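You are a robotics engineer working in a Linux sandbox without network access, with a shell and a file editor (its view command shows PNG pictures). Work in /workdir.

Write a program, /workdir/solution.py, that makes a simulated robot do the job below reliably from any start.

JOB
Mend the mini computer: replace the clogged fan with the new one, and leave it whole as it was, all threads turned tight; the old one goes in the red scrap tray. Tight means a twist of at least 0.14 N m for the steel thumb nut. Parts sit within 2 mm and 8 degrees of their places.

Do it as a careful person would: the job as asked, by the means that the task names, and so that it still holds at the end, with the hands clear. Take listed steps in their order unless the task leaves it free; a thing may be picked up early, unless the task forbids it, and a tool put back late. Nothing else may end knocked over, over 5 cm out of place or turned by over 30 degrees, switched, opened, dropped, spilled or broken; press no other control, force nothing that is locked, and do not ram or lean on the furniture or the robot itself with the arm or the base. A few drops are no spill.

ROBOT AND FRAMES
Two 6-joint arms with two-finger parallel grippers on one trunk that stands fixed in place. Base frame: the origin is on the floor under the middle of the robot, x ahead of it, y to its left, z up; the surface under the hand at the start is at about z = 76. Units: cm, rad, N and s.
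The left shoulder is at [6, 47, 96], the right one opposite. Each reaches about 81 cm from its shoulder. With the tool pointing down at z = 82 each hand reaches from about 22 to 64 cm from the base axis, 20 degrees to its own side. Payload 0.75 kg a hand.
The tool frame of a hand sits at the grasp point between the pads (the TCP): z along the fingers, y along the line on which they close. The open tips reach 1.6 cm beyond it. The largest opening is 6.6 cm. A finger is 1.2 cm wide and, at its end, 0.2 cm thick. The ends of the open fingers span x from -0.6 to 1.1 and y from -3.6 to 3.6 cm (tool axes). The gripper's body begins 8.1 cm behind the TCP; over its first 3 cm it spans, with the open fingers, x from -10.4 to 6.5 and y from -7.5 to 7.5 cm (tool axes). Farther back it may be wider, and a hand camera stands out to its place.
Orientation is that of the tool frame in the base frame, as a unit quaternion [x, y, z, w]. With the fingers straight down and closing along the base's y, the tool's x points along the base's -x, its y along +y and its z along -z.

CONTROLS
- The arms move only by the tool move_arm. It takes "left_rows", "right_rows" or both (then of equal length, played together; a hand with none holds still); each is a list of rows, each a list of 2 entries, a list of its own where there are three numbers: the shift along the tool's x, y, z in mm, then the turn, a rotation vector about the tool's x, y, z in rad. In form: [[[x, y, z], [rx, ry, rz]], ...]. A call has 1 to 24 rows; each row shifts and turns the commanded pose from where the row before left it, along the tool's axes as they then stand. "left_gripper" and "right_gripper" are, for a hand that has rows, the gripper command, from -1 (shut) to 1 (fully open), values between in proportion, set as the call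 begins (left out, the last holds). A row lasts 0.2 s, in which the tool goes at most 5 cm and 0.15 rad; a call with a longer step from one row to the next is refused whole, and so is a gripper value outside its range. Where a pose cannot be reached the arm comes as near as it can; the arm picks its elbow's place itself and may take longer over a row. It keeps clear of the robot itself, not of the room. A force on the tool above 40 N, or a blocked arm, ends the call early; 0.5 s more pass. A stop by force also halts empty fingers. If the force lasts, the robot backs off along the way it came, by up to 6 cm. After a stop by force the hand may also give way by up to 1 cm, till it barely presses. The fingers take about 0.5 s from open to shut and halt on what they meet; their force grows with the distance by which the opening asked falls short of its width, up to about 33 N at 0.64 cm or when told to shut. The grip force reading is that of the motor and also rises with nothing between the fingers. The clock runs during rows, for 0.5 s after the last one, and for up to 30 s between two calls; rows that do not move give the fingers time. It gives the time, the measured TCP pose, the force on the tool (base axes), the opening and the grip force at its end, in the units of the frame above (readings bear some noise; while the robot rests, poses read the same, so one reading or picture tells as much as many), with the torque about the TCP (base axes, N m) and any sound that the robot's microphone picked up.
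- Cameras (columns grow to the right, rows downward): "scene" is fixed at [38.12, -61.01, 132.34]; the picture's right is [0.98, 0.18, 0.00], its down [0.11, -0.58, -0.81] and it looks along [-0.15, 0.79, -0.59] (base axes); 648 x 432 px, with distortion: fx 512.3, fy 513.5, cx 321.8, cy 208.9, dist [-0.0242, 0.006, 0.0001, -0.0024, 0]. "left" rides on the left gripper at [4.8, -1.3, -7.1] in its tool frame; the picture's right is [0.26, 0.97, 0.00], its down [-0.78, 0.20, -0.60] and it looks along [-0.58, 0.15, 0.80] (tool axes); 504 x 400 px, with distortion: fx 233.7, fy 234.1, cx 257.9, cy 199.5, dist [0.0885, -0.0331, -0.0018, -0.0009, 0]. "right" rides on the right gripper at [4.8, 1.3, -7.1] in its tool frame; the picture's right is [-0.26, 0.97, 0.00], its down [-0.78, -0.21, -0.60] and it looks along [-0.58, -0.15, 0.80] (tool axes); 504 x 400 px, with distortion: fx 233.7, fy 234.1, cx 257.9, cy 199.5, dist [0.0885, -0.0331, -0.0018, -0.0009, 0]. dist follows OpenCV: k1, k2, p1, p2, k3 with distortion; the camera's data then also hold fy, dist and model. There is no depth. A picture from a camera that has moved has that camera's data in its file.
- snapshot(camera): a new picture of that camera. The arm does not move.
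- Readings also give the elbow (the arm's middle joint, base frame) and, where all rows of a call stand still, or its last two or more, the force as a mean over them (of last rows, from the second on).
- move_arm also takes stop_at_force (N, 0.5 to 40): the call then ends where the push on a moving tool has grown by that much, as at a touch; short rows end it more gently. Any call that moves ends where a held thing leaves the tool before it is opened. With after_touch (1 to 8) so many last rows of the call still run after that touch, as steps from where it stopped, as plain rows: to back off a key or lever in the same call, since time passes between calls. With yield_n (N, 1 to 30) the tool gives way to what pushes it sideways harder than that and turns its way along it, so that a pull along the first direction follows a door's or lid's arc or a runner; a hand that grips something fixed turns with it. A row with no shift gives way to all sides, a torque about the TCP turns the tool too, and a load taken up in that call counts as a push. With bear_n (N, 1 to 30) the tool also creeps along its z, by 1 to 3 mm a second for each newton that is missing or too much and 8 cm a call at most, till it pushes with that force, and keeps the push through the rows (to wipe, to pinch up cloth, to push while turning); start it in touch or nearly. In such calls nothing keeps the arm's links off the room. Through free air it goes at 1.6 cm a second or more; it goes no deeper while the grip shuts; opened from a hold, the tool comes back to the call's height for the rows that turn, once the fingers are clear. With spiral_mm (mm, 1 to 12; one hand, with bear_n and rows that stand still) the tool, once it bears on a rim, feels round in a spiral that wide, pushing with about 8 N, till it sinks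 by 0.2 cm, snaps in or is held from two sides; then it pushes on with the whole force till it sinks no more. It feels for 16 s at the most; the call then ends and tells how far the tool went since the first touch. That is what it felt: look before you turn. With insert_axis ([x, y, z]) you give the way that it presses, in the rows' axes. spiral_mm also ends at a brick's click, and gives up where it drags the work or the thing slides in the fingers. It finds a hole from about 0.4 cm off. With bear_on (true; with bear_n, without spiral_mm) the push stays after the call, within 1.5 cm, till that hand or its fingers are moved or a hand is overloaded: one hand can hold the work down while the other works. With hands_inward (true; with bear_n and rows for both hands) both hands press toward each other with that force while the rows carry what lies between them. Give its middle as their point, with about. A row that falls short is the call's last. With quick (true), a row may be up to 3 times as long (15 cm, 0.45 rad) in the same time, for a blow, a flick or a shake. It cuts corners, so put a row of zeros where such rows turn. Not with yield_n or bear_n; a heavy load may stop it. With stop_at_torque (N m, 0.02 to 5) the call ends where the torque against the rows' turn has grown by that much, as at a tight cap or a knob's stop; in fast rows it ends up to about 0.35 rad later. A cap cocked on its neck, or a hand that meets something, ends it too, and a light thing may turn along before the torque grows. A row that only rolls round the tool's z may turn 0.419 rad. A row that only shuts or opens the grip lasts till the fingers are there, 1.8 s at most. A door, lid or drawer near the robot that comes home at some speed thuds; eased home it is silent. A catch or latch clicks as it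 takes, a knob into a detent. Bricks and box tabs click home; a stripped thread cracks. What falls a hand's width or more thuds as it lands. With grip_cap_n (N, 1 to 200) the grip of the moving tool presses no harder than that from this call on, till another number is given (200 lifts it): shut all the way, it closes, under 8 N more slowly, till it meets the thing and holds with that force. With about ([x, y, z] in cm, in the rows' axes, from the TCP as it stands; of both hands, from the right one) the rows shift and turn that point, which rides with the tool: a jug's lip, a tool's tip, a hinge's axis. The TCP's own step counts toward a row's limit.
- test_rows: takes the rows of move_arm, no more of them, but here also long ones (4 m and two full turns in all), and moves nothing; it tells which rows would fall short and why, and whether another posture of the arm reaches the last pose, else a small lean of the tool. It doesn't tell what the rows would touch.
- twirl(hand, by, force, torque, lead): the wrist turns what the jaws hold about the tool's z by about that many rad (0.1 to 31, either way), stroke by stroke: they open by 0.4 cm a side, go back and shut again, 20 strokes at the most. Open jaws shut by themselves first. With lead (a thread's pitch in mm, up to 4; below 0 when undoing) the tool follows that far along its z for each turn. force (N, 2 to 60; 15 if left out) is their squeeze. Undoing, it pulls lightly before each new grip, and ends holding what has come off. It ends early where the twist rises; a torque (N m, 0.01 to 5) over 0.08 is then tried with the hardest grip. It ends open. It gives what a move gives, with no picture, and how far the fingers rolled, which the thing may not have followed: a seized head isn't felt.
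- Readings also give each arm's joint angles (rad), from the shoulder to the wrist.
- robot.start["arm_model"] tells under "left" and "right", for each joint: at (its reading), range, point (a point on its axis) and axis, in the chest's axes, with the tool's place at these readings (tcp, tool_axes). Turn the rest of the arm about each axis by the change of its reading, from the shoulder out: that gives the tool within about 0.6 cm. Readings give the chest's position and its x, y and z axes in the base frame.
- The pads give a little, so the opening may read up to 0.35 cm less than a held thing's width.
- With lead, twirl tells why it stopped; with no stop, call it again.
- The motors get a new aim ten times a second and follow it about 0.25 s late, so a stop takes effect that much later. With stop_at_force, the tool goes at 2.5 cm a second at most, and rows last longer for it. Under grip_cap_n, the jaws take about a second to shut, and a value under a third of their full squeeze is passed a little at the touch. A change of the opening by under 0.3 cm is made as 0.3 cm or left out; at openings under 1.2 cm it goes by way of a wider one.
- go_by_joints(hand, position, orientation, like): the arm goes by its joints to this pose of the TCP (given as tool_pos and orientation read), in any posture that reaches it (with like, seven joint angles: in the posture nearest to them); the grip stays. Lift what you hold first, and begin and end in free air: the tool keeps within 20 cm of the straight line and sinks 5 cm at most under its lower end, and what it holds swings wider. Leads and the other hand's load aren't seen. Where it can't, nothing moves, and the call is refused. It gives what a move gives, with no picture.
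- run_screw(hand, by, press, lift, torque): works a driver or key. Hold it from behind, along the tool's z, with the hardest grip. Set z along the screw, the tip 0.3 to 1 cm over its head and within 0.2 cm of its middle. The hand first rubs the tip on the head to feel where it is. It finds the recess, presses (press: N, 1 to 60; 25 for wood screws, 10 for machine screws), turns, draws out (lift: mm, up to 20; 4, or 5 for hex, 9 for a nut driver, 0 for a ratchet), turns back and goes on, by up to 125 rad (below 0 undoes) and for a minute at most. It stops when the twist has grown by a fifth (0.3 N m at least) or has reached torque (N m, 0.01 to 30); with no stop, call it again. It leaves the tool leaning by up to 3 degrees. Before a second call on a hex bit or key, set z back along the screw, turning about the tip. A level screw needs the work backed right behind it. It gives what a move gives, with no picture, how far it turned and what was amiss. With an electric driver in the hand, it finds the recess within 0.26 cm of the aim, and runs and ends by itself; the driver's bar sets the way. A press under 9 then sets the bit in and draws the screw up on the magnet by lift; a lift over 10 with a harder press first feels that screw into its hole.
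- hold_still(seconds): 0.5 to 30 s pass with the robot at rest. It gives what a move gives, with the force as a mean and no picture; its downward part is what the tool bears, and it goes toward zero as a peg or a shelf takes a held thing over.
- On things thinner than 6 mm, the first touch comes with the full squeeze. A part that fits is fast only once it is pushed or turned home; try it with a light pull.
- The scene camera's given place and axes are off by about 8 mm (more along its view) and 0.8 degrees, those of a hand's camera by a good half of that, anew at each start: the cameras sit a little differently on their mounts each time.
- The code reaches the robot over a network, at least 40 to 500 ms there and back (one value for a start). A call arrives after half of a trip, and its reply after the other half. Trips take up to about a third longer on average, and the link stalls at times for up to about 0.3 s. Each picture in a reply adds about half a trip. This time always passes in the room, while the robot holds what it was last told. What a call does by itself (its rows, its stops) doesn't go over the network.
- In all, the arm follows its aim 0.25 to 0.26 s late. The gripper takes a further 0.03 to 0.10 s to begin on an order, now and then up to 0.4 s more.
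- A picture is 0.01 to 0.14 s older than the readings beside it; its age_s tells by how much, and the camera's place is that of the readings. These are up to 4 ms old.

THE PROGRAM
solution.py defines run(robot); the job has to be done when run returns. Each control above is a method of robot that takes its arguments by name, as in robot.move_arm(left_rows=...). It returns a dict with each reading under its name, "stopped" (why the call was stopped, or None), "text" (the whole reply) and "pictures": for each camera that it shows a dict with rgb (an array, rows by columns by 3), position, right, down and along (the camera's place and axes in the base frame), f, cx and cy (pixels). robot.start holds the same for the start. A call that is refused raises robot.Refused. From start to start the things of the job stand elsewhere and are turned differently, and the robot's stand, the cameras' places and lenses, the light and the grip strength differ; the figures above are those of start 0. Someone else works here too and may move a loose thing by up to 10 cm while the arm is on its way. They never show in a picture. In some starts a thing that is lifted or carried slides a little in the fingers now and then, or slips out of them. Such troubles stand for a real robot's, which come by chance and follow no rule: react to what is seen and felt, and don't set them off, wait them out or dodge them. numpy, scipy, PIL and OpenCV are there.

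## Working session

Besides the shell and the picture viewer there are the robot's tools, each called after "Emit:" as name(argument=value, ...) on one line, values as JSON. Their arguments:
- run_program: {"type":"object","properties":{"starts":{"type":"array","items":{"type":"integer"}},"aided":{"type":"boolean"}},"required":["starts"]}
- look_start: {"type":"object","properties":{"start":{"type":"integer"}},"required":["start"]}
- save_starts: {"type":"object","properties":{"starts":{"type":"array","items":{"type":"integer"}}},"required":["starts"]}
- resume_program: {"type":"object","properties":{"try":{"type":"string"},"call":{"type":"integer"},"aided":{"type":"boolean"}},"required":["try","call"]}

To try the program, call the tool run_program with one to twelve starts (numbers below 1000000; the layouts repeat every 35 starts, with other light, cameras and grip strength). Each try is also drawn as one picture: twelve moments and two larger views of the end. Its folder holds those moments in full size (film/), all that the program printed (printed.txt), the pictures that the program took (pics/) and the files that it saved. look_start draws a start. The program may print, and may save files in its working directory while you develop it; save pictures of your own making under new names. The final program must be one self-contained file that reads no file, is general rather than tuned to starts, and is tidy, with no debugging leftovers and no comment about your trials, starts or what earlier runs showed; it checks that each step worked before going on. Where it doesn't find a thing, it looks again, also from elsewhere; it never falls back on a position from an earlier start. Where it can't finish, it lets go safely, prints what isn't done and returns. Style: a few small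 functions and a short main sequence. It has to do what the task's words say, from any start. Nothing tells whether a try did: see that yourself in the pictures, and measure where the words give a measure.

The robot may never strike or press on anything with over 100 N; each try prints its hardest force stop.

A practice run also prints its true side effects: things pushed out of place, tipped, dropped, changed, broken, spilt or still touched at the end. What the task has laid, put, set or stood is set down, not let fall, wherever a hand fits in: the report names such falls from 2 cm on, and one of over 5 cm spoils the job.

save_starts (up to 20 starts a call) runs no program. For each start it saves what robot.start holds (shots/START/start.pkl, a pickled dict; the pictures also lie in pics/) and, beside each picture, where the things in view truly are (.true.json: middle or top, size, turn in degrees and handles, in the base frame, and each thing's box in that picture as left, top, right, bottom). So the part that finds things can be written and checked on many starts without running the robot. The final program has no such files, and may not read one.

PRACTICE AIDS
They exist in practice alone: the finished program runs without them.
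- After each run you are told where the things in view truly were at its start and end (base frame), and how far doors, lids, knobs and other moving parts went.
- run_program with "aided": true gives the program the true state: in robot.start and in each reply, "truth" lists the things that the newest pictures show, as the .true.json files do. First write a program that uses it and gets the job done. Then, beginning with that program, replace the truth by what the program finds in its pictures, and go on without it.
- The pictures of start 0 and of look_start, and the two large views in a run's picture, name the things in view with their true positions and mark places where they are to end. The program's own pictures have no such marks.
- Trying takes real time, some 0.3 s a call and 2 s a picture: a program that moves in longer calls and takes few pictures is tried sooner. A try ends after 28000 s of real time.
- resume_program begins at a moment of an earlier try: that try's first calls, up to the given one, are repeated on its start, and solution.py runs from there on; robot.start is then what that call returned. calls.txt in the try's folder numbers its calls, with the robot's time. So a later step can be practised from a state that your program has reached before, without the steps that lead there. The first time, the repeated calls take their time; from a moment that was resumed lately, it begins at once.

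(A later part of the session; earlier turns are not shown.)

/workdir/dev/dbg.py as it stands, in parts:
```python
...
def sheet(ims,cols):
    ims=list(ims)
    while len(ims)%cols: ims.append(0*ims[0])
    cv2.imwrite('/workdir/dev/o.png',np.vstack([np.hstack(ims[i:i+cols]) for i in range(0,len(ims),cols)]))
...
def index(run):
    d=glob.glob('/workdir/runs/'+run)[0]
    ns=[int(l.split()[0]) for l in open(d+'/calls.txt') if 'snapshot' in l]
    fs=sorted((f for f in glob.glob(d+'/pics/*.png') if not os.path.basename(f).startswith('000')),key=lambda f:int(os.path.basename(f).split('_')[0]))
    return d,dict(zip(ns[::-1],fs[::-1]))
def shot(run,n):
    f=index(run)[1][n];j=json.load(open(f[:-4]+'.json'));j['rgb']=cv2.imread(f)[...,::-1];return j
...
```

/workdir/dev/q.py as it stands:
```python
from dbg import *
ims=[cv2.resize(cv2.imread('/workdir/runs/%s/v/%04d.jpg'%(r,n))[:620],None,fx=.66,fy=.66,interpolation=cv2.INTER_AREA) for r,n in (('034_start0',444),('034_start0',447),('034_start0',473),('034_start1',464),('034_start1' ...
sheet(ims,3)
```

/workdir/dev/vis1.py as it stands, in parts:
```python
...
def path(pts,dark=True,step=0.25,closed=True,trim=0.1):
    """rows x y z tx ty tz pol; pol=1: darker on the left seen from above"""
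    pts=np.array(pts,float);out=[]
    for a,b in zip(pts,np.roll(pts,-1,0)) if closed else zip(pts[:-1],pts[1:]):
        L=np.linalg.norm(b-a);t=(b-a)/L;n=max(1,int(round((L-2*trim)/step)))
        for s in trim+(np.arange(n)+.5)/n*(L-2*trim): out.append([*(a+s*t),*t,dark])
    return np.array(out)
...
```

View /workdir/dev/o.png

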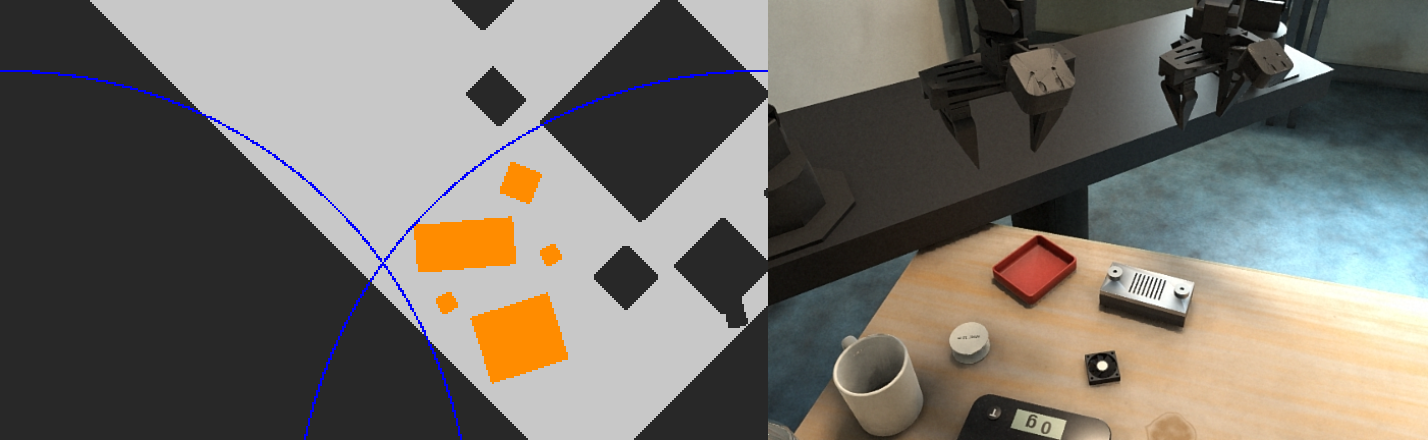

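```bash
cd /workdir/dev; cat > pv.py <<'E'
"""pv.py scale cols [crop=l,t,r,b] run:n ...  raw or annotated pictures"""
from dbg import *
sc=float(sys.argv[1]);ims=[];run=None;crop=(0,0,1008,640)
for a in sys.argv[3:]:
    if a.startswith('crop='): crop=tuple(map(int,a[5:].split(',')));continue
    if ':' in a: run,a=a.split(':')
    n=min(index(run)[1],key=lambda k:abs(k-int(a)));f='%s/v/%04d.jpg'%(index(run)[0],n)
    im=cv2.imread(f) if os.path.exists(f) else cv2.resize(shot(run,n)['rgb'][...,::-1],(1008,800 if shot(run,n)['rgb'].shape[0]==400 else 672))
    im=cv2.resize(im[crop[1]:crop[3],crop[0]:crop[2]],None,fx=sc,fy=sc,interpolation=cv2.INTER_AREA);cv2.putText(im,str(n),(4,im.shape[0]-6),0,.5,(0,255,255),1);ims.append(im)
sheet(ims,int(sys.argv[2]))
E
python pv.py 0.5 3 039_start29:290 039_start25:275 695 723 738 742
```

```text
(no output)
```

View /workdir/dev/o.png

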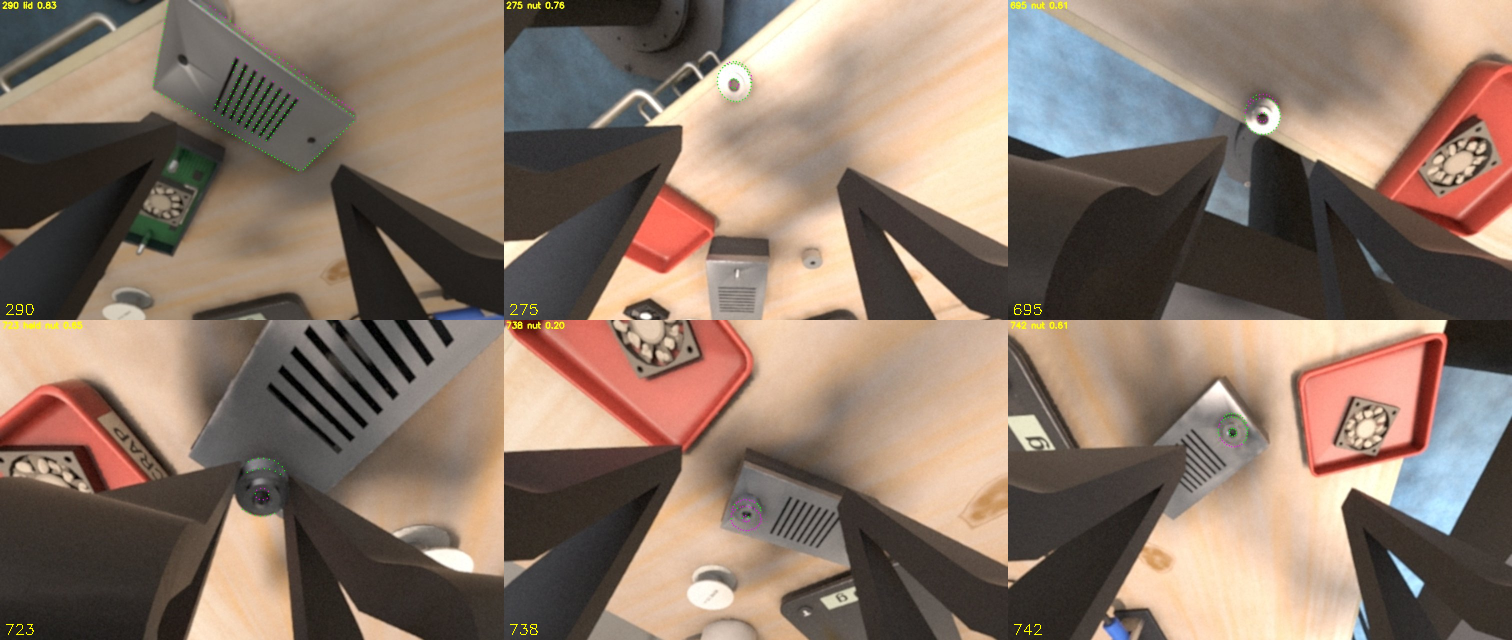

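```bash
cd /workdir/runs; awk '$1>=505 && $1<=600' 039_start7/log.txt | grep -v "press\|rest" | cut -c1-160 | head -60; echo; awk '$1>=450 && $1<=500' 039_start1/log.txt | grep -v "press\|rest" | cut -c1-175
```

```text
 510  862.0 look left case True s 0.82 n 58 [40.29  7.76 -1.44]  err [-0.41 -0.14  0.  ] -0.4 tilt 0 tool [0.28 0.29 7.08]
 512  864.0 look left case True s 0.85 n 52 [40.34  7.76 -1.44]  err [-0.36 -0.14  0.  ] -0.4 tilt 0 tool [ 0.36 -0.01  6.93]
 513  864.0 load left lid s 0.74 n 210 [ 0.48 -0.    1.66] at [39.91  7.48 81.27] tilt 0.5 err [-0.29 -0.12  0.07] -0.7 tilt 1
 515  866.3 look left case True s 0.81 n 50 [40.3   7.75 -1.44]  err [-0.4  -0.15  0.  ] -0.5 tilt 0 tool [ 0.27 -0.07  6.5 ]
 517  868.4 look left case True s 0.79 n 49 [40.27  7.75 -1.44]  err [-0.43 -0.15  0.  ] -0.5 tilt 0 tool [ 0.33 -0.09  6.41]
 519  870.5 look left case True s 0.83 n 52 [40.31  7.7  -1.44]  err [-0.39 -0.2   0.  ] -0.5 tilt 0 tool [0.25 0.02 6.39]
 521  872.6 look left case True s 0.83 n 51 [40.31  7.69 -1.44]  err [-0.39 -0.21  0.  ] -0.4 tilt 0 tool [ 0.41 -0.03  6.52]
 522  874.8 roll left -1.25 False tw 0.010 F -1.3 q6 -0.60 z 82.56
 524  876.7 load left lid s 0.78 n 210 [0.52 0.   1.63] at [40.24  7.78 80.36] tilt 0.2 err [-0.36 -0.12  0.06] -0.5 tilt 1
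 526  878.7 load left lid s 0.79 n 210 [0.52 0.   1.63] at [40.61  7.5  80.37] tilt 0.9 err [-0.19 -0.1   0.07] -1.4 tilt 0
 529  883.3 roll left 1.25 False tw -0.030 F -2.2 q6 0.64 z 82.25
 530  883.3 load left lid s 0.75 n 210 [ 0.48 -0.    1.66] at [40.18  7.22 80.59] tilt 0.9 err [-0.22 -0.18  0.09] -1.0 tilt 1
 532  885.1 look left case True s 0.86 n 53 [40.34  7.67 -1.44]  err [-0.36 -0.23  0.  ] -0.4 tilt 0 tool [0.52 0.07 6.49]
 534  887.1 look left case True s 0.85 n 53 [40.34  7.71 -1.44]  err [-0.36 -0.19  0.  ] -0.4 tilt 0 tool [0.47 0.03 6.48]
 536  889.2 look left case True s 0.86 n 53 [40.36  7.68 -1.44]  err [-0.34 -0.22  0.  ] -0.4 tilt 0 tool [0.49 0.08 6.6 ]
 538  891.2 look left case True s 0.83 n 52 [40.41  7.69 -1.44]  err [-0.29 -0.21  0.  ] -0.3 tilt 0 tool [0.64 0.08 6.39]
 540  893.3 look left case True s 0.83 n 52 [40.37  7.69 -1.44]  err [-0.33 -0.21  0.  ] -0.4 tilt 0 tool [0.51 0.01 6.34]
 541  895.7 roll left -1.25 False tw 0.040 F -1.6 q6 -0.59 z 82.34
 543  897.5 load left lid s 0.79 n 210 [0.52 0.   1.63] at [40.41  7.66 80.49] tilt 0.2 err [-0.29 -0.14  0.09] -1.4 tilt 1
 545  899.7 load left lid s 0.80 n 210 [0.52 0.   1.63] at [40.44  7.53 80.29] tilt 0.4 err [-0.36 -0.07  0.09] -1.4 tilt 1
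 547  902.0 load left lid s 0.79 n 210 [0.52 0.   1.63] at [40.66  7.36 80.21] tilt 1.1 err [-0.24 -0.14  0.01] -0.4 tilt 0
 551  908.3 roll left 1.25 False tw -0.010 F -3.4 q6 0.64 z 82.67
 552  908.3 load left lid s 0.74 n 210 [ 0.48 -0.    1.66] at [40.33  6.91 81.  ] tilt 1.3 err [-0.27 -0.19  0.1 ] -1.1 tilt 1
 554  910.0 look left case True s 0.80 n 50 [40.34  7.66 -1.44]  err [-0.36 -0.14  0.  ] -1.2 tilt 0 tool [ 0.33 -0.05  6.31]
 556  912.1 look left case True s 0.79 n 49 [40.44  7.65 -1.44]  err [-0.26 -0.15  0.  ] -1.3 tilt 0 tool [ 0.45 -0.23  6.5 ]
 558  914.2 look left case True s 0.84 n 51 [40.41  7.65 -1.44]  err [-0.29 -0.15  0.  ] -1.3 tilt 0 tool [ 0.53 -0.04  6.68]
 560  916.2 look left case True s 0.85 n 52 [40.41  7.65 -1.44]  err [-0.29 -0.15  0.  ] -1.3 tilt 0 tool [ 0.48 -0.08  6.5 ]
 561  918.5 roll left -1.25 False tw 0.020 F -2.5 q6 -0.60 z 82.58
 563  920.4 load left lid s 0.80 n 210 [0.52 0.   1.63] at [40.29  7.55 80.52] tilt 0.2 err [-0.31 -0.05  0.12] -1.4 tilt 1
 565  922.6 load left lid s 0.80 n 210 [0.52 0.   1.63] at [40.36  7.47 80.31] tilt 0.4 err [-0.24 -0.13  0.11] -1.3 tilt 1
 567  924.9 load left lid s 0.80 n 210 [0.52 0.   1.63] at [40.41  7.46 80.22] tilt 1.1 err [-0.19 -0.14  0.02] -1.3 tilt 0
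 570  929.7 roll left 1.25 False tw -0.030 F -2.8 q6 0.65 z 82.66
 571  929.7 load left lid s 0.75 n 210 [ 0.48 -0.    1.66] at [39.99  7.07 81.  ] tilt 1.3 err [-0.21 -0.13 -0.  ] -1.1 tilt 0
 573  931.5 look left case True s 0.82 n 50 [40.41  7.61 -1.43]  err [-0.29 -0.19  0.  ] -1.2 tilt 0 tool [ 0.36 -0.13  6.88]
 575  933.5 look left case True s 0.77 n 48 [40.43  7.59 -1.44]  err [-0.27 -0.21  0.  ] -1.4 tilt 0 tool [ 0.42 -0.2   6.52]
 576  935.7 roll left -1.25 False tw 0.050 F -1.0 q6 -0.59 z 82.52
 578  937.4 load left lid s 0.80 n 210 [0.52 0.   1.63] at [40.2   7.81 80.41] tilt 0.3 err [-0.3  -0.09  0.11] -1.3 tilt 1
 580  939.5 load left lid s 0.80 n 210 [0.52 0.   1.63] at [40.43  7.55 80.22] tilt 0.3 err [-0.27 -0.15  0.02] -1.3 tilt 1
 582  941.8 load left lid s 0.79 n 210 [0.54 0.   1.62] at [40.41  7.66 80.02] tilt 2.0 err [-0.19 -0.14  0.32] -1.3 tilt 3
 585  946.9 roll left 1.25 False tw -0.040 F -2.8 q6 0.65 z 82.50
 586  946.9 load left lid s 0.76 n 210 [0.5  0.   1.64] at [39.98  7.18 80.86] tilt 2.0 err [-0.22 -0.22  0.36] -1.1 tilt 3
 588  948.6 look left case True s 0.86 n 52 [40.32  7.49 -1.42]  err [-0.28 -0.21  0.  ] -0.5 tilt 0 tool [0.26 0.08 6.37]
 590  950.6 look left case True s 0.79 n 48 [40.3   7.47 -1.42]  err [-0.3  -0.23  0.  ] -0.5 tilt 0 tool [ 0.33 -0.16  6.54]
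 592  952.6 look left case True s 0.86 n 52 [40.27  7.49 -1.42]  err [-0.33 -0.21  0.  ] -0.6 tilt 0 tool [0.34 0.02 6.44]
 594  954.6 look left case True s 0.82 n 50 [40.27  7.49 -1.42]  err [-0.33 -0.21  0.  ] -0.5 tilt 0 tool [ 0.33 -0.01  6.52]
 595  956.9 roll left -1.25 False tw 0.030 F -2.0 q6 -0.59 z 82.60
 597  958.8 load left lid s 0.80 n 210 [0.54 0.   1.62] at [40.23  7.67 80.37] tilt 0.2 err [-0.27 -0.13  0.07] -0.6 tilt 1
 599  960.7 load left lid s 0.79 n 210 [0.54 0.   1.62] at [40.39  7.53 80.17] tilt 0.2 err [-0.21 -0.17  0.07] -0.4 tilt 1

 451  716.0       look left lid True s 0.84 n 237 [41.18 24.05  0.03]  err [ 0.18 -0.05  0.  ] -0.2 tilt 0 tool [-0.44  0.12  3.03]
 453  718.3     look left lid True s 0.82 n 233 [41.13 24.03  0.03]  err [ 0.13 -0.07  0.  ] -0.2 tilt 0 tool [-0.23  0.07  1.98]
 454  720.3     grip left 0 5.72
 460  729.6 look left case True s 0.70 n 55 [43.76 12.82 -0.15]  err [0.26 0.22 0.  ] 1.3 tilt 0 tool [-0.66  0.18  6.83]
 462  731.7 look left case True s 0.69 n 58 [43.7  12.79 -0.17]  err [0.2  0.19 0.  ] 0.2 tilt 0 tool [-0.18  0.09  7.37]
 463  731.7 load left lid s 0.84 n 208 [0.31 0.   1.86] at [43.69 13.19 81.51] tilt 0.8 err [0.09 0.19 0.01] 0.1 tilt 1
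 464  733.9 !! move_arm [] stopped in row 4 (left hand): the held thing left the tool; the commanded pose is now the measured one []
 464  733.9 PRINT put on lid: stopped in row 4 (left hand): the held thing left the tool; the commanded pose is now the measured one
 464  733.9 let_go 
 466  735.9   grip left 1.0 1.0
 467  738.3 tidy_up 
 468  739.5   grip left 6.6 6.6
 469  742.9   find  left lid
 470  742.9     look left lid True s 0.89 n 280 [42.75 13.51  1.11] [ 2.48 -0.01  0.  ] err [ 0.05  0.11 -0.02] 0.6 tilt 0 tool [0.66 1.69 7.99]
 470  742.9   take  left lid [-0.38  0.    1.9 ]
 471  747.1     grip left 7.3 6.6
 471  747.1     approach  left lid [-0.38  0.    1.9 ] 1.1
 472  750.4       find  left lid
 473  750.4         look left lid True s 0.93 n 238 [42.8  13.52  1.11] [ 2.51 -0.01  0.  ] err [0.1  0.12 0.01] 0.5 tilt 0 tool [-0.45  0.04  6.59]
 475  756.3       look left lid True s 0.87 n 237 [42.81 13.56  1.11] [ 2.52 -0.01  0.01] err [0.11 0.16 0.02] 0.6 tilt 0 tool [-0.42  0.01  2.92]
 477  758.4     look left lid True s 0.86 n 231 [42.81 13.6   1.11] [ 2.49 -0.01  0.  ] err [ 0.11  0.2  -0.01] 0.6 tilt 0 tool [-0.45  0.14  1.85]
 478  760.1     grip left 0 5.72
 479  761.5   park  left 
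 483  768.6     set_down  left [41. 24.  0.]
 484  768.6       load left lid s 0.81 n 208 [ 0.44 -0.    1.86] at [40.92 24.06 79.5 ] tilt 0.3 err [0.12 0.16 0.1 ] 0.6 tilt 1
 486  773.0       release  left 3.3
 488  774.8         grip left 6.6 6.6
 490  776.8       look left lid True s 0.86 n 238 [41.2  23.85  0.  ]  err [ 0.2   0.05 -0.  ] 0.0 tilt 0 tool [-0.33 -0.05  5.49]
 492  781.0 find  left case
 493  781.0   look left case True s 0.87 n 185 [43.62 12.82 -0.17]  err [0.12 0.22 0.  ] 0.2 tilt 0 tool [-0.43  0.23  9.28]
 493  781.0 take_upright  lid 
 493  781.0   take  left lid [-0.38  0.    1.9 ]
 494  782.9     grip left 7.3 6.6
 494  782.9     approach  left lid [-0.38  0.    1.9 ] 1.1
 497  787.9       find  left lid
 498  787.9         look left lid True s 0.89 n 239 [41.23 23.79  0.  ]  err [ 0.23 -0.01 -0.  ] 0.0 tilt 0 tool [-0.34  0.03  7.07]
 500  791.5       look left lid True s 0.82 n 238 [41.24 23.86  0.01]  err [ 0.24  0.06 -0.  ] 0.6 tilt 0 tool [-0.32 -0.02  3.09]
```

```bash
cd /workdir/dev; wc -l src/*.py; cat src/a_geom.py src/b_models.py src/c_picture.py
```

```text
   68 src/a_geom.py
   93 src/b_models.py
  121 src/c_picture.py
  174 src/d_arm.py
  108 src/e_hand.py
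   44 src/f_table.py
  233 src/g_bench.py
  444 src/h_job.py
 1285 total
"""Replace the clogged fan of a mini computer, with two soft arms guided by their hand cameras.

Lengths are in cm, angles in rad. A pose is a 4 x 4 matrix; a place is (x, y, yaw) on the table.
"""
import itertools

import cv2
import numpy as np
from scipy.spatial.transform import Rotation

TABLE = 76.0
PI = np.pi


class Trouble(Exception):
    """A step did not work."""


# ---------------------------------------------------------------- geometry

def frame(shift=(0, 0, 0), turn=(0, 0, 0)):
    pose = np.eye(4)
    pose[:3, :3], pose[:3, 3] = cv2.Rodrigues(np.array(turn, float))[0], shift
    return pose


def from_axes(origin, *axes):
    return frame(origin, Rotation.from_matrix(np.transpose(axes)).as_rotvec())


def turn_of(pose):
    return Rotation.from_matrix(pose[:3, :3]).as_rotvec()


def on_table(place, height=0.0, *lean):
    pose = frame([place[0], place[1], TABLE + height], [0, 0, place[2]])
    return pose @ frame(turn=[*lean, 0]) if lean else pose


def place_of(pose):
    return np.array([pose[0, 3], pose[1, 3], np.arctan2(pose[1, 0], pose[0, 0])])


def raised(pose, by):
    return frame([0, 0, by]) @ pose


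def apply(pose, points):
    return np.asarray(points) @ pose[:3, :3].T + pose[:3, 3]


def between(start, end, share):
    turn = frame(turn=share * turn_of(end @ inv(start))) @ frame(turn=turn_of(start))
    return frame(start[:3, 3] + share * (end[:3, 3] - start[:3, 3])) @ turn


def gap(start, end):
    """Distance and angle between two poses."""
    return np.array([norm(end[:3, 3] - start[:3, 3]), norm(turn_of(inv(start) @ end))])


def wrap(angle, period=2 * PI):
    return (angle + period / 2) % period - period / 2


inv, norm = np.linalg.inv, np.linalg.norm


# ---------------------------------------------------------------- edge models
# A row is a point, its tangent (the inside lies to the left), the contrast from outside to inside
# (weights of red, green, blue and of brightness either way) and the side from which the edge shows.

DARK, LIGHT, ANY = (-.33, -.33, -.33, 0), (.33, .33, .33, 0), (0, 0, 0, 1)
GREY, RED, BLACK = (-.7, 0, .7, .7), (1, -.6, -.4, 0), (.3, -1.4, .5, 0)
FRONT, BACK = 1, -1


def line(start, end, contrast, side=0, spacing=.3):
    start, way = np.array(start, float), np.subtract(end, start)
    count = max(1, round(norm(way) / spacing))
    return np.array([[*(start + way * (i + 1) / (count + 1)), *(way / norm(way)), *contrast, side] for i in range(count)])


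def outline(corners, z, *look, **spacing):
    return np.vstack([line([*a, z], [*b, z], *look, **spacing) for a, b in zip(corners, np.roll(corners, -1, 0))])


def box(half_x, half_y, z, *look, **spacing):
    return outline([(-half_x, -half_y), (half_x, -half_y), (half_x, half_y), (-half_x, half_y)], z, *look, **spacing)


def ring(radius, z, contrast, side=0, count=20):
    return np.array([[radius * np.cos(a), radius * np.sin(a), z, -np.sin(a), np.cos(a), 0, *contrast, side]
                     for a in np.arange(count) * 2 * PI / count])


def moved(edges, shift, yaw=0.0):
    return np.c_[apply(frame(shift, [0, 0, yaw]), edges[:, :3]), apply(frame(turn=[0, 0, yaw]), edges[:, 3:6]), edges[:, 6:]]


STUD, STUD_TOP, RIM, LID_TOP, SEAT = 4.8, 4.3, 2.5, 3.3, 1.4
GUIDE = np.vstack([line([2.2, 2.25, 1.7], [-2.2, 2.25, 1.7], LIGHT, FRONT, .2), line([-2, 2.11, 1.7], [2, 2.11, 1.7], LIGHT, BACK, .2)])
LID_FACE = np.vstack([box(6.1, 2.9, .8, GREY, BACK), box(6.1, 2.9, .8, ANY, FRONT)]
                     + [moved(box(.105, 1.9, .8, DARK, spacing=.5), [x, 0, 0]) for x in np.arange(-3.5, 4) * .604])
LID = np.vstack([LID_FACE, box(6.1, 2.9, 0, GREY, FRONT)])
SHUT_CASE = np.vstack([moved(LID_FACE, [0, 0, RIM]), box(6.1, 2.9, 0, GREY, FRONT)])
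WALLS = np.vstack([box(6.1, 2.9, RIM, GREY, BACK), box(6.1, 2.9, 0, GREY, FRONT), box(5.83, 2.65, RIM, DARK, BACK), box(5.83, 2.65, RIM, ANY, FRONT)])
NEW_FAN = np.vstack([box(2, 2, 1, BLACK, BACK), box(2, 2, 0, BLACK, FRONT), ring(.66, 1.02, LIGHT)])
OLD_FACE = np.vstack([box(2, 2, 1, ANY, FRONT), ring(1.87, 1, DARK), ring(.81, .96, LIGHT)])
OLD_FAN = np.vstack([OLD_FACE, box(2, 2, 1, GREY, BACK), box(2, 2, 0, GREY, FRONT)])
CLOGGED_CASE = np.vstack([WALLS, moved(np.vstack([OLD_FACE, box(2, 2, 1, ANY, BACK)]), [0, 0, SEAT])])
EMPTY_CASE = np.vstack([WALLS, GUIDE, moved(GUIDE, [0, 0, 0], PI)])
CASE_ENDS = WALLS[np.abs(WALLS[:, 0]) > 3.5]
NUT = np.vstack([ring(1.05, 1.3, GREY, BACK, 32), ring(1.05, 1.3, ANY, FRONT, 32), ring(1.05, .45, ANY, FRONT, 32), ring(.265, 1.3, ANY, 0, 10)])
POSTS = np.array([[end * STUD, 0, z] for end in (1, -1) for z in np.arange(1, STUD_TOP, .3)])
TRAY = np.vstack([box(4.25, 5, 2.2, RED, BACK, spacing=.5), box(4.1, 4.85, 0, RED, FRONT, spacing=.5)])


def finger_outline(opening, sign, length=3.2, corner=.15):
    """Corners of a finger as its hand's camera sees it, in the tool frame."""
    front, back = np.array([.874, .218, 1.6]), np.array([-.106, 0, 1.6])
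    front_way, back_way = np.array([.201, .43, -1]), np.array([-.362, .1, -1])
    corners = np.array([front + length * front_way, front + corner * front_way, [.77, 0, 1.6], [0, 0, 1.6],
                        back + corner * back_way, back + length * back_way])
    return (corners + [0, opening / 2, 0]) * [1, sign, 1]


def finger_edges(opening):
    return np.vstack([line(corners[i], corners[i + 1], DARK if sign > 0 else LIGHT, spacing=.2)
                      for sign in (-1, 1) for corners in [finger_outline(opening, sign)] for i in (0, 2, 4)])


def grasp(tip_height, yaw, tilt=0.0, along=.38):
    """The tool's pose in a thing's frame, with the fingertips round its middle."""
    return frame([0, 0, tip_height + .5 * abs(np.sin(tilt))], [0, 0, yaw]) @ frame(turn=[0, PI + tilt, 0]) @ frame([-along, 0, -1.6])


class Thing:
    """Its lie is its height above the table and its lean about its x and y. One that has fallen may lie anyhow."""

    def __init__(self, name, edges, size, period, tip_height=.28, tilts=(0,), along=.38, seat=None):
        self.name, self.edges, self.size, self.period, self.seat = name, edges, np.array(size), period, seat
        self.grasps = [grasp(tip_height, yaw, tilt, along) for tilt in tilts for yaw in np.arange(0, 6.2, period or PI / 4)]
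        self.lay(None)

    def lay(self, place, height=0.0, fallen=False):
        self.place, self.lie, self.fallen = place, np.array([height, 0, 0]), fallen

    @property
    def pose(self):
        return on_table(self.place, *self.lie)

    def corners(self):
        return np.array(list(itertools.product((-.5, .5), (-.5, .5), (0, 1)))) * self.size

    def distance(self, points):
        """From points to the thing's box."""
        local = apply(inv(self.pose), points) - [0, 0, self.size[2] / 2]
        return norm(np.maximum(np.abs(local) - self.size / 2, 0), axis=-1)


# ---------------------------------------------------------------- pictures

class Picture:
    """A picture, scaled so that the wooden top reads about (1, 1, 1), and the matching of edge models in it."""

    def __init__(self, shot):
        self.shot = shot
        rgb = cv2.GaussianBlur(shot["rgb"].astype(np.float32), (0, 0), .7)
        red, green, blue = rgb.reshape(-1, 3).T
        wood = (red > 1.1 * blue) & (red < 1.4 * green) & (green > .97 * blue) & (green > 50)
        self.image = rgb / (np.median(rgb.reshape(-1, 3)[wood], 0) if wood.sum() > 500 else np.float32([170, 150, 130]))
        self.hidden = np.pad(np.zeros(np.subtract(rgb.shape[:2], 6), np.uint8), 3, constant_values=1)
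        self.camera = from_axes(shot["position"], shot["right"], shot["down"], shot["along"])

    def project(self, points):
        """Pixels of points that are given in the camera's frame."""
        k1, k2, p1, p2, k3 = map(float, self.shot["dist"])
        depth = np.maximum(points[..., 2], .5)
        x, y = np.clip(points[..., 0] / depth, -1.6, 1.6), np.clip(points[..., 1] / depth, -1.6, 1.6)
        r = x * x + y * y
        gain = 1 + r * (k1 + r * (k2 + r * k3)) + 2 * (p1 * y + p2 * x)
        return np.stack([self.shot["f"] * (x * gain + p2 * r) + self.shot["cx"],
                         self.shot["fy"] * (y * gain + p1 * r) + self.shot["cy"]], -1)

    @staticmethod
    def read(image, pixels):
        return cv2.remap(image, pixels.astype(np.float32), None, cv2.INTER_LINEAR, borderMode=cv2.BORDER_REPLICATE)

    def cover(self, pixels):
        """Leave out the hull of these pixels."""
        hull = cv2.convexHull(np.round(pixels).astype(np.int32))
        cv2.fillConvexPoly(self.hidden, hull, 1)
        cv2.polylines(self.hidden, [hull], True, 1, 8)

    def hide(self, pose, corners):
        points = apply(inv(self.camera) @ pose, corners)
        if points[:, 2].min() > 2:
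            self.cover(self.project(points))

    @staticmethod
    def response(edges, change):
        """How well colour changes (..., edge, rgb) agree with the contrast expected at the edges."""
        weights = edges[:, 6:10].astype(np.float32)
        return np.einsum("...ec,ec->...e", change, weights[:, :3]) + weights[:, 3] * np.abs(change @ np.full(3, 1 / 3, np.float32))

    @staticmethod
    def faces(edges, eyes):
        """Which edges show to cameras at these points of the model's frame."""
        outward = np.cross(edges[:, 3:6], [0, 0, 1])
        return (eyes @ outward.T - (edges[:, :3] * outward).sum(1)) * edges[:, 10] >= 0

    def contrast(self, edges, places, height, width):
        """For many places at once: how well the colours to both sides of the model's edges suit it."""
        view = inv(self.camera)
        cos, sin, zero = np.cos(places[:, 2]), np.sin(places[:, 2]), 0 * places[:, 2]
        turns = view[:3, :3] @ np.array([[cos, -sin, zero], [sin, cos, zero], [zero, zero, zero + 1]]).transpose(2, 0, 1)
        origins = apply(view, np.c_[places[:, :2], zero + TABLE + height])
        outward = width * np.cross(edges[:, 3:6], [0, 0, 1])
        inner, outer = (self.project(np.float32(points) @ np.float32(turns).transpose(0, 2, 1) + np.float32(origins[:, None]))
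                        for points in (edges[:, :3] - outward, edges[:, :3] + outward))
        facing = self.faces(edges, -np.einsum("nij,ni->nj", turns, origins))
        seen = facing & (self.read(self.hidden, inner) + self.read(self.hidden, outer) == 0)
        response = self.response(edges, self.read(self.image, inner) - self.read(self.image, outer))
        return (seen * response / (np.abs(response) + .12)).sum(1) / np.maximum(seen.sum(1), .6 * facing.sum(1) + 1)

    def scan(self, edges, height, middle, span, keep=4):
        """The likeliest distinct places within span (x, y, yaw) of middle, searched from coarse to fine."""
        radius = norm(edges[:, :2], axis=1).max()
        unit = np.array([1, 1, 1 / radius])
        width = min(.6, radius / 4)
        places = middle + np.array(list(itertools.product(*[width * u * np.arange(-(s // (width * u)), s // (width * u) + 1)
                                                            for s, u in zip(span, unit)])))
        for level in range(3):
            some = edges[::max(1, len(edges) // (50 << level))]
            scores = np.concatenate([self.contrast(some, part, height, width) for part in np.array_split(places, len(places) // 4000 + 1)])
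            places, width = places[np.argsort(-scores)], width / 2
            if level < 2:
                around = np.array(list(itertools.product(*[(-1, 0, 1) if s else (0,) for s in span]))) * width * unit
                places = np.unique((places[:150, None] + around).reshape(-1, 3).round(4), axis=0)
        best = []
        while len(places) and len(best) < keep:
            best.append(places[0])
            places = places[norm((places - places[0]) / unit, axis=1) > .45]
        return best

    def find_edges(self, edges, pose, reach):
        """For each edge of a model at a pose (camera frame): its pixel, its normal, the way to the nearest
        suitable edge in the picture, the weight of that find, and whether the edge is in view."""
        pixels = self.project(apply(pose, edges[:, :3]))
        along = self.project(apply(pose, edges[:, :3] + .01 * edges[:, 3:6])) - pixels
        along /= norm(along, axis=1)[:, None] + 1e-12
        normals = along[:, ::-1] * [-1, 1]
        offsets = np.arange(-reach - 1.5, reach + 1.6, .5)
        profile = sum(self.read(self.image, pixels + k * along + offsets[:, None, None] * normals) for k in (-1, 0, 1)) / 3
        slope = np.maximum(self.response(edges, profile[:-2] - profile[2:]), 0)
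        peaks = (slope[1:-1] >= slope[:-2]) & (slope[1:-1] > slope[2:])
        offsets, each = offsets[2:-2], np.arange(len(edges))
        best = np.argmax(peaks * np.sqrt(slope[1:-1]) * np.exp(-.5 * (offsets / (.7 * reach + .5)) ** 2)[:, None], 0)
        before, top, after = (slope[best + k, each] for k in range(3))
        ways = offsets[best] + .25 * np.clip((before - after) / np.minimum(before - 2 * top + after, -1e-9), -1, 1)
        seen = self.faces(edges, inv(pose)[:3, 3]) & (self.read(self.hidden, pixels[None])[0] == 0)
        return pixels, normals, ways, seen * peaks[best, each] * top ** 2 / (top ** 2 + .02 ** 2), seen

    def fit(self, edges, pose_for, start, reach=5):
        """Fit pose_for(x) to the picture, x being of unit variance beforehand. Gives the score, x and its covariance."""
        x, identity = np.array(start, float), np.eye(len(start))
        for reach in np.geomspace(reach, 1.5, 7):
            pose = pose_for(x)
            pixels, normals, ways, weights, seen = self.find_edges(edges, pose, reach)
            slopes = np.array([((self.project(apply(pose_for(x + 1e-4 * unit), edges[:, :3])) - pixels) * normals).sum(1) * 1e4
                               for unit in identity])
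            change = 0 * x
            for _ in range(4):
                trust = weights / (1 + ((ways - change @ slopes) / (.3 * reach)) ** 2) ** 2 / 1.5 ** 2
                information = (slopes * trust) @ slopes.T + identity
                change = np.linalg.solve(information, slopes @ (trust * ways) - x)
            x += change
        hits = weights @ np.exp(-.5 * ((ways - change @ slopes) / .7) ** 2)
        return hits / max(seen.sum(), .4 * self.faces(edges, inv(pose)[:3, 3]).sum() + 1), x, inv(information)
```

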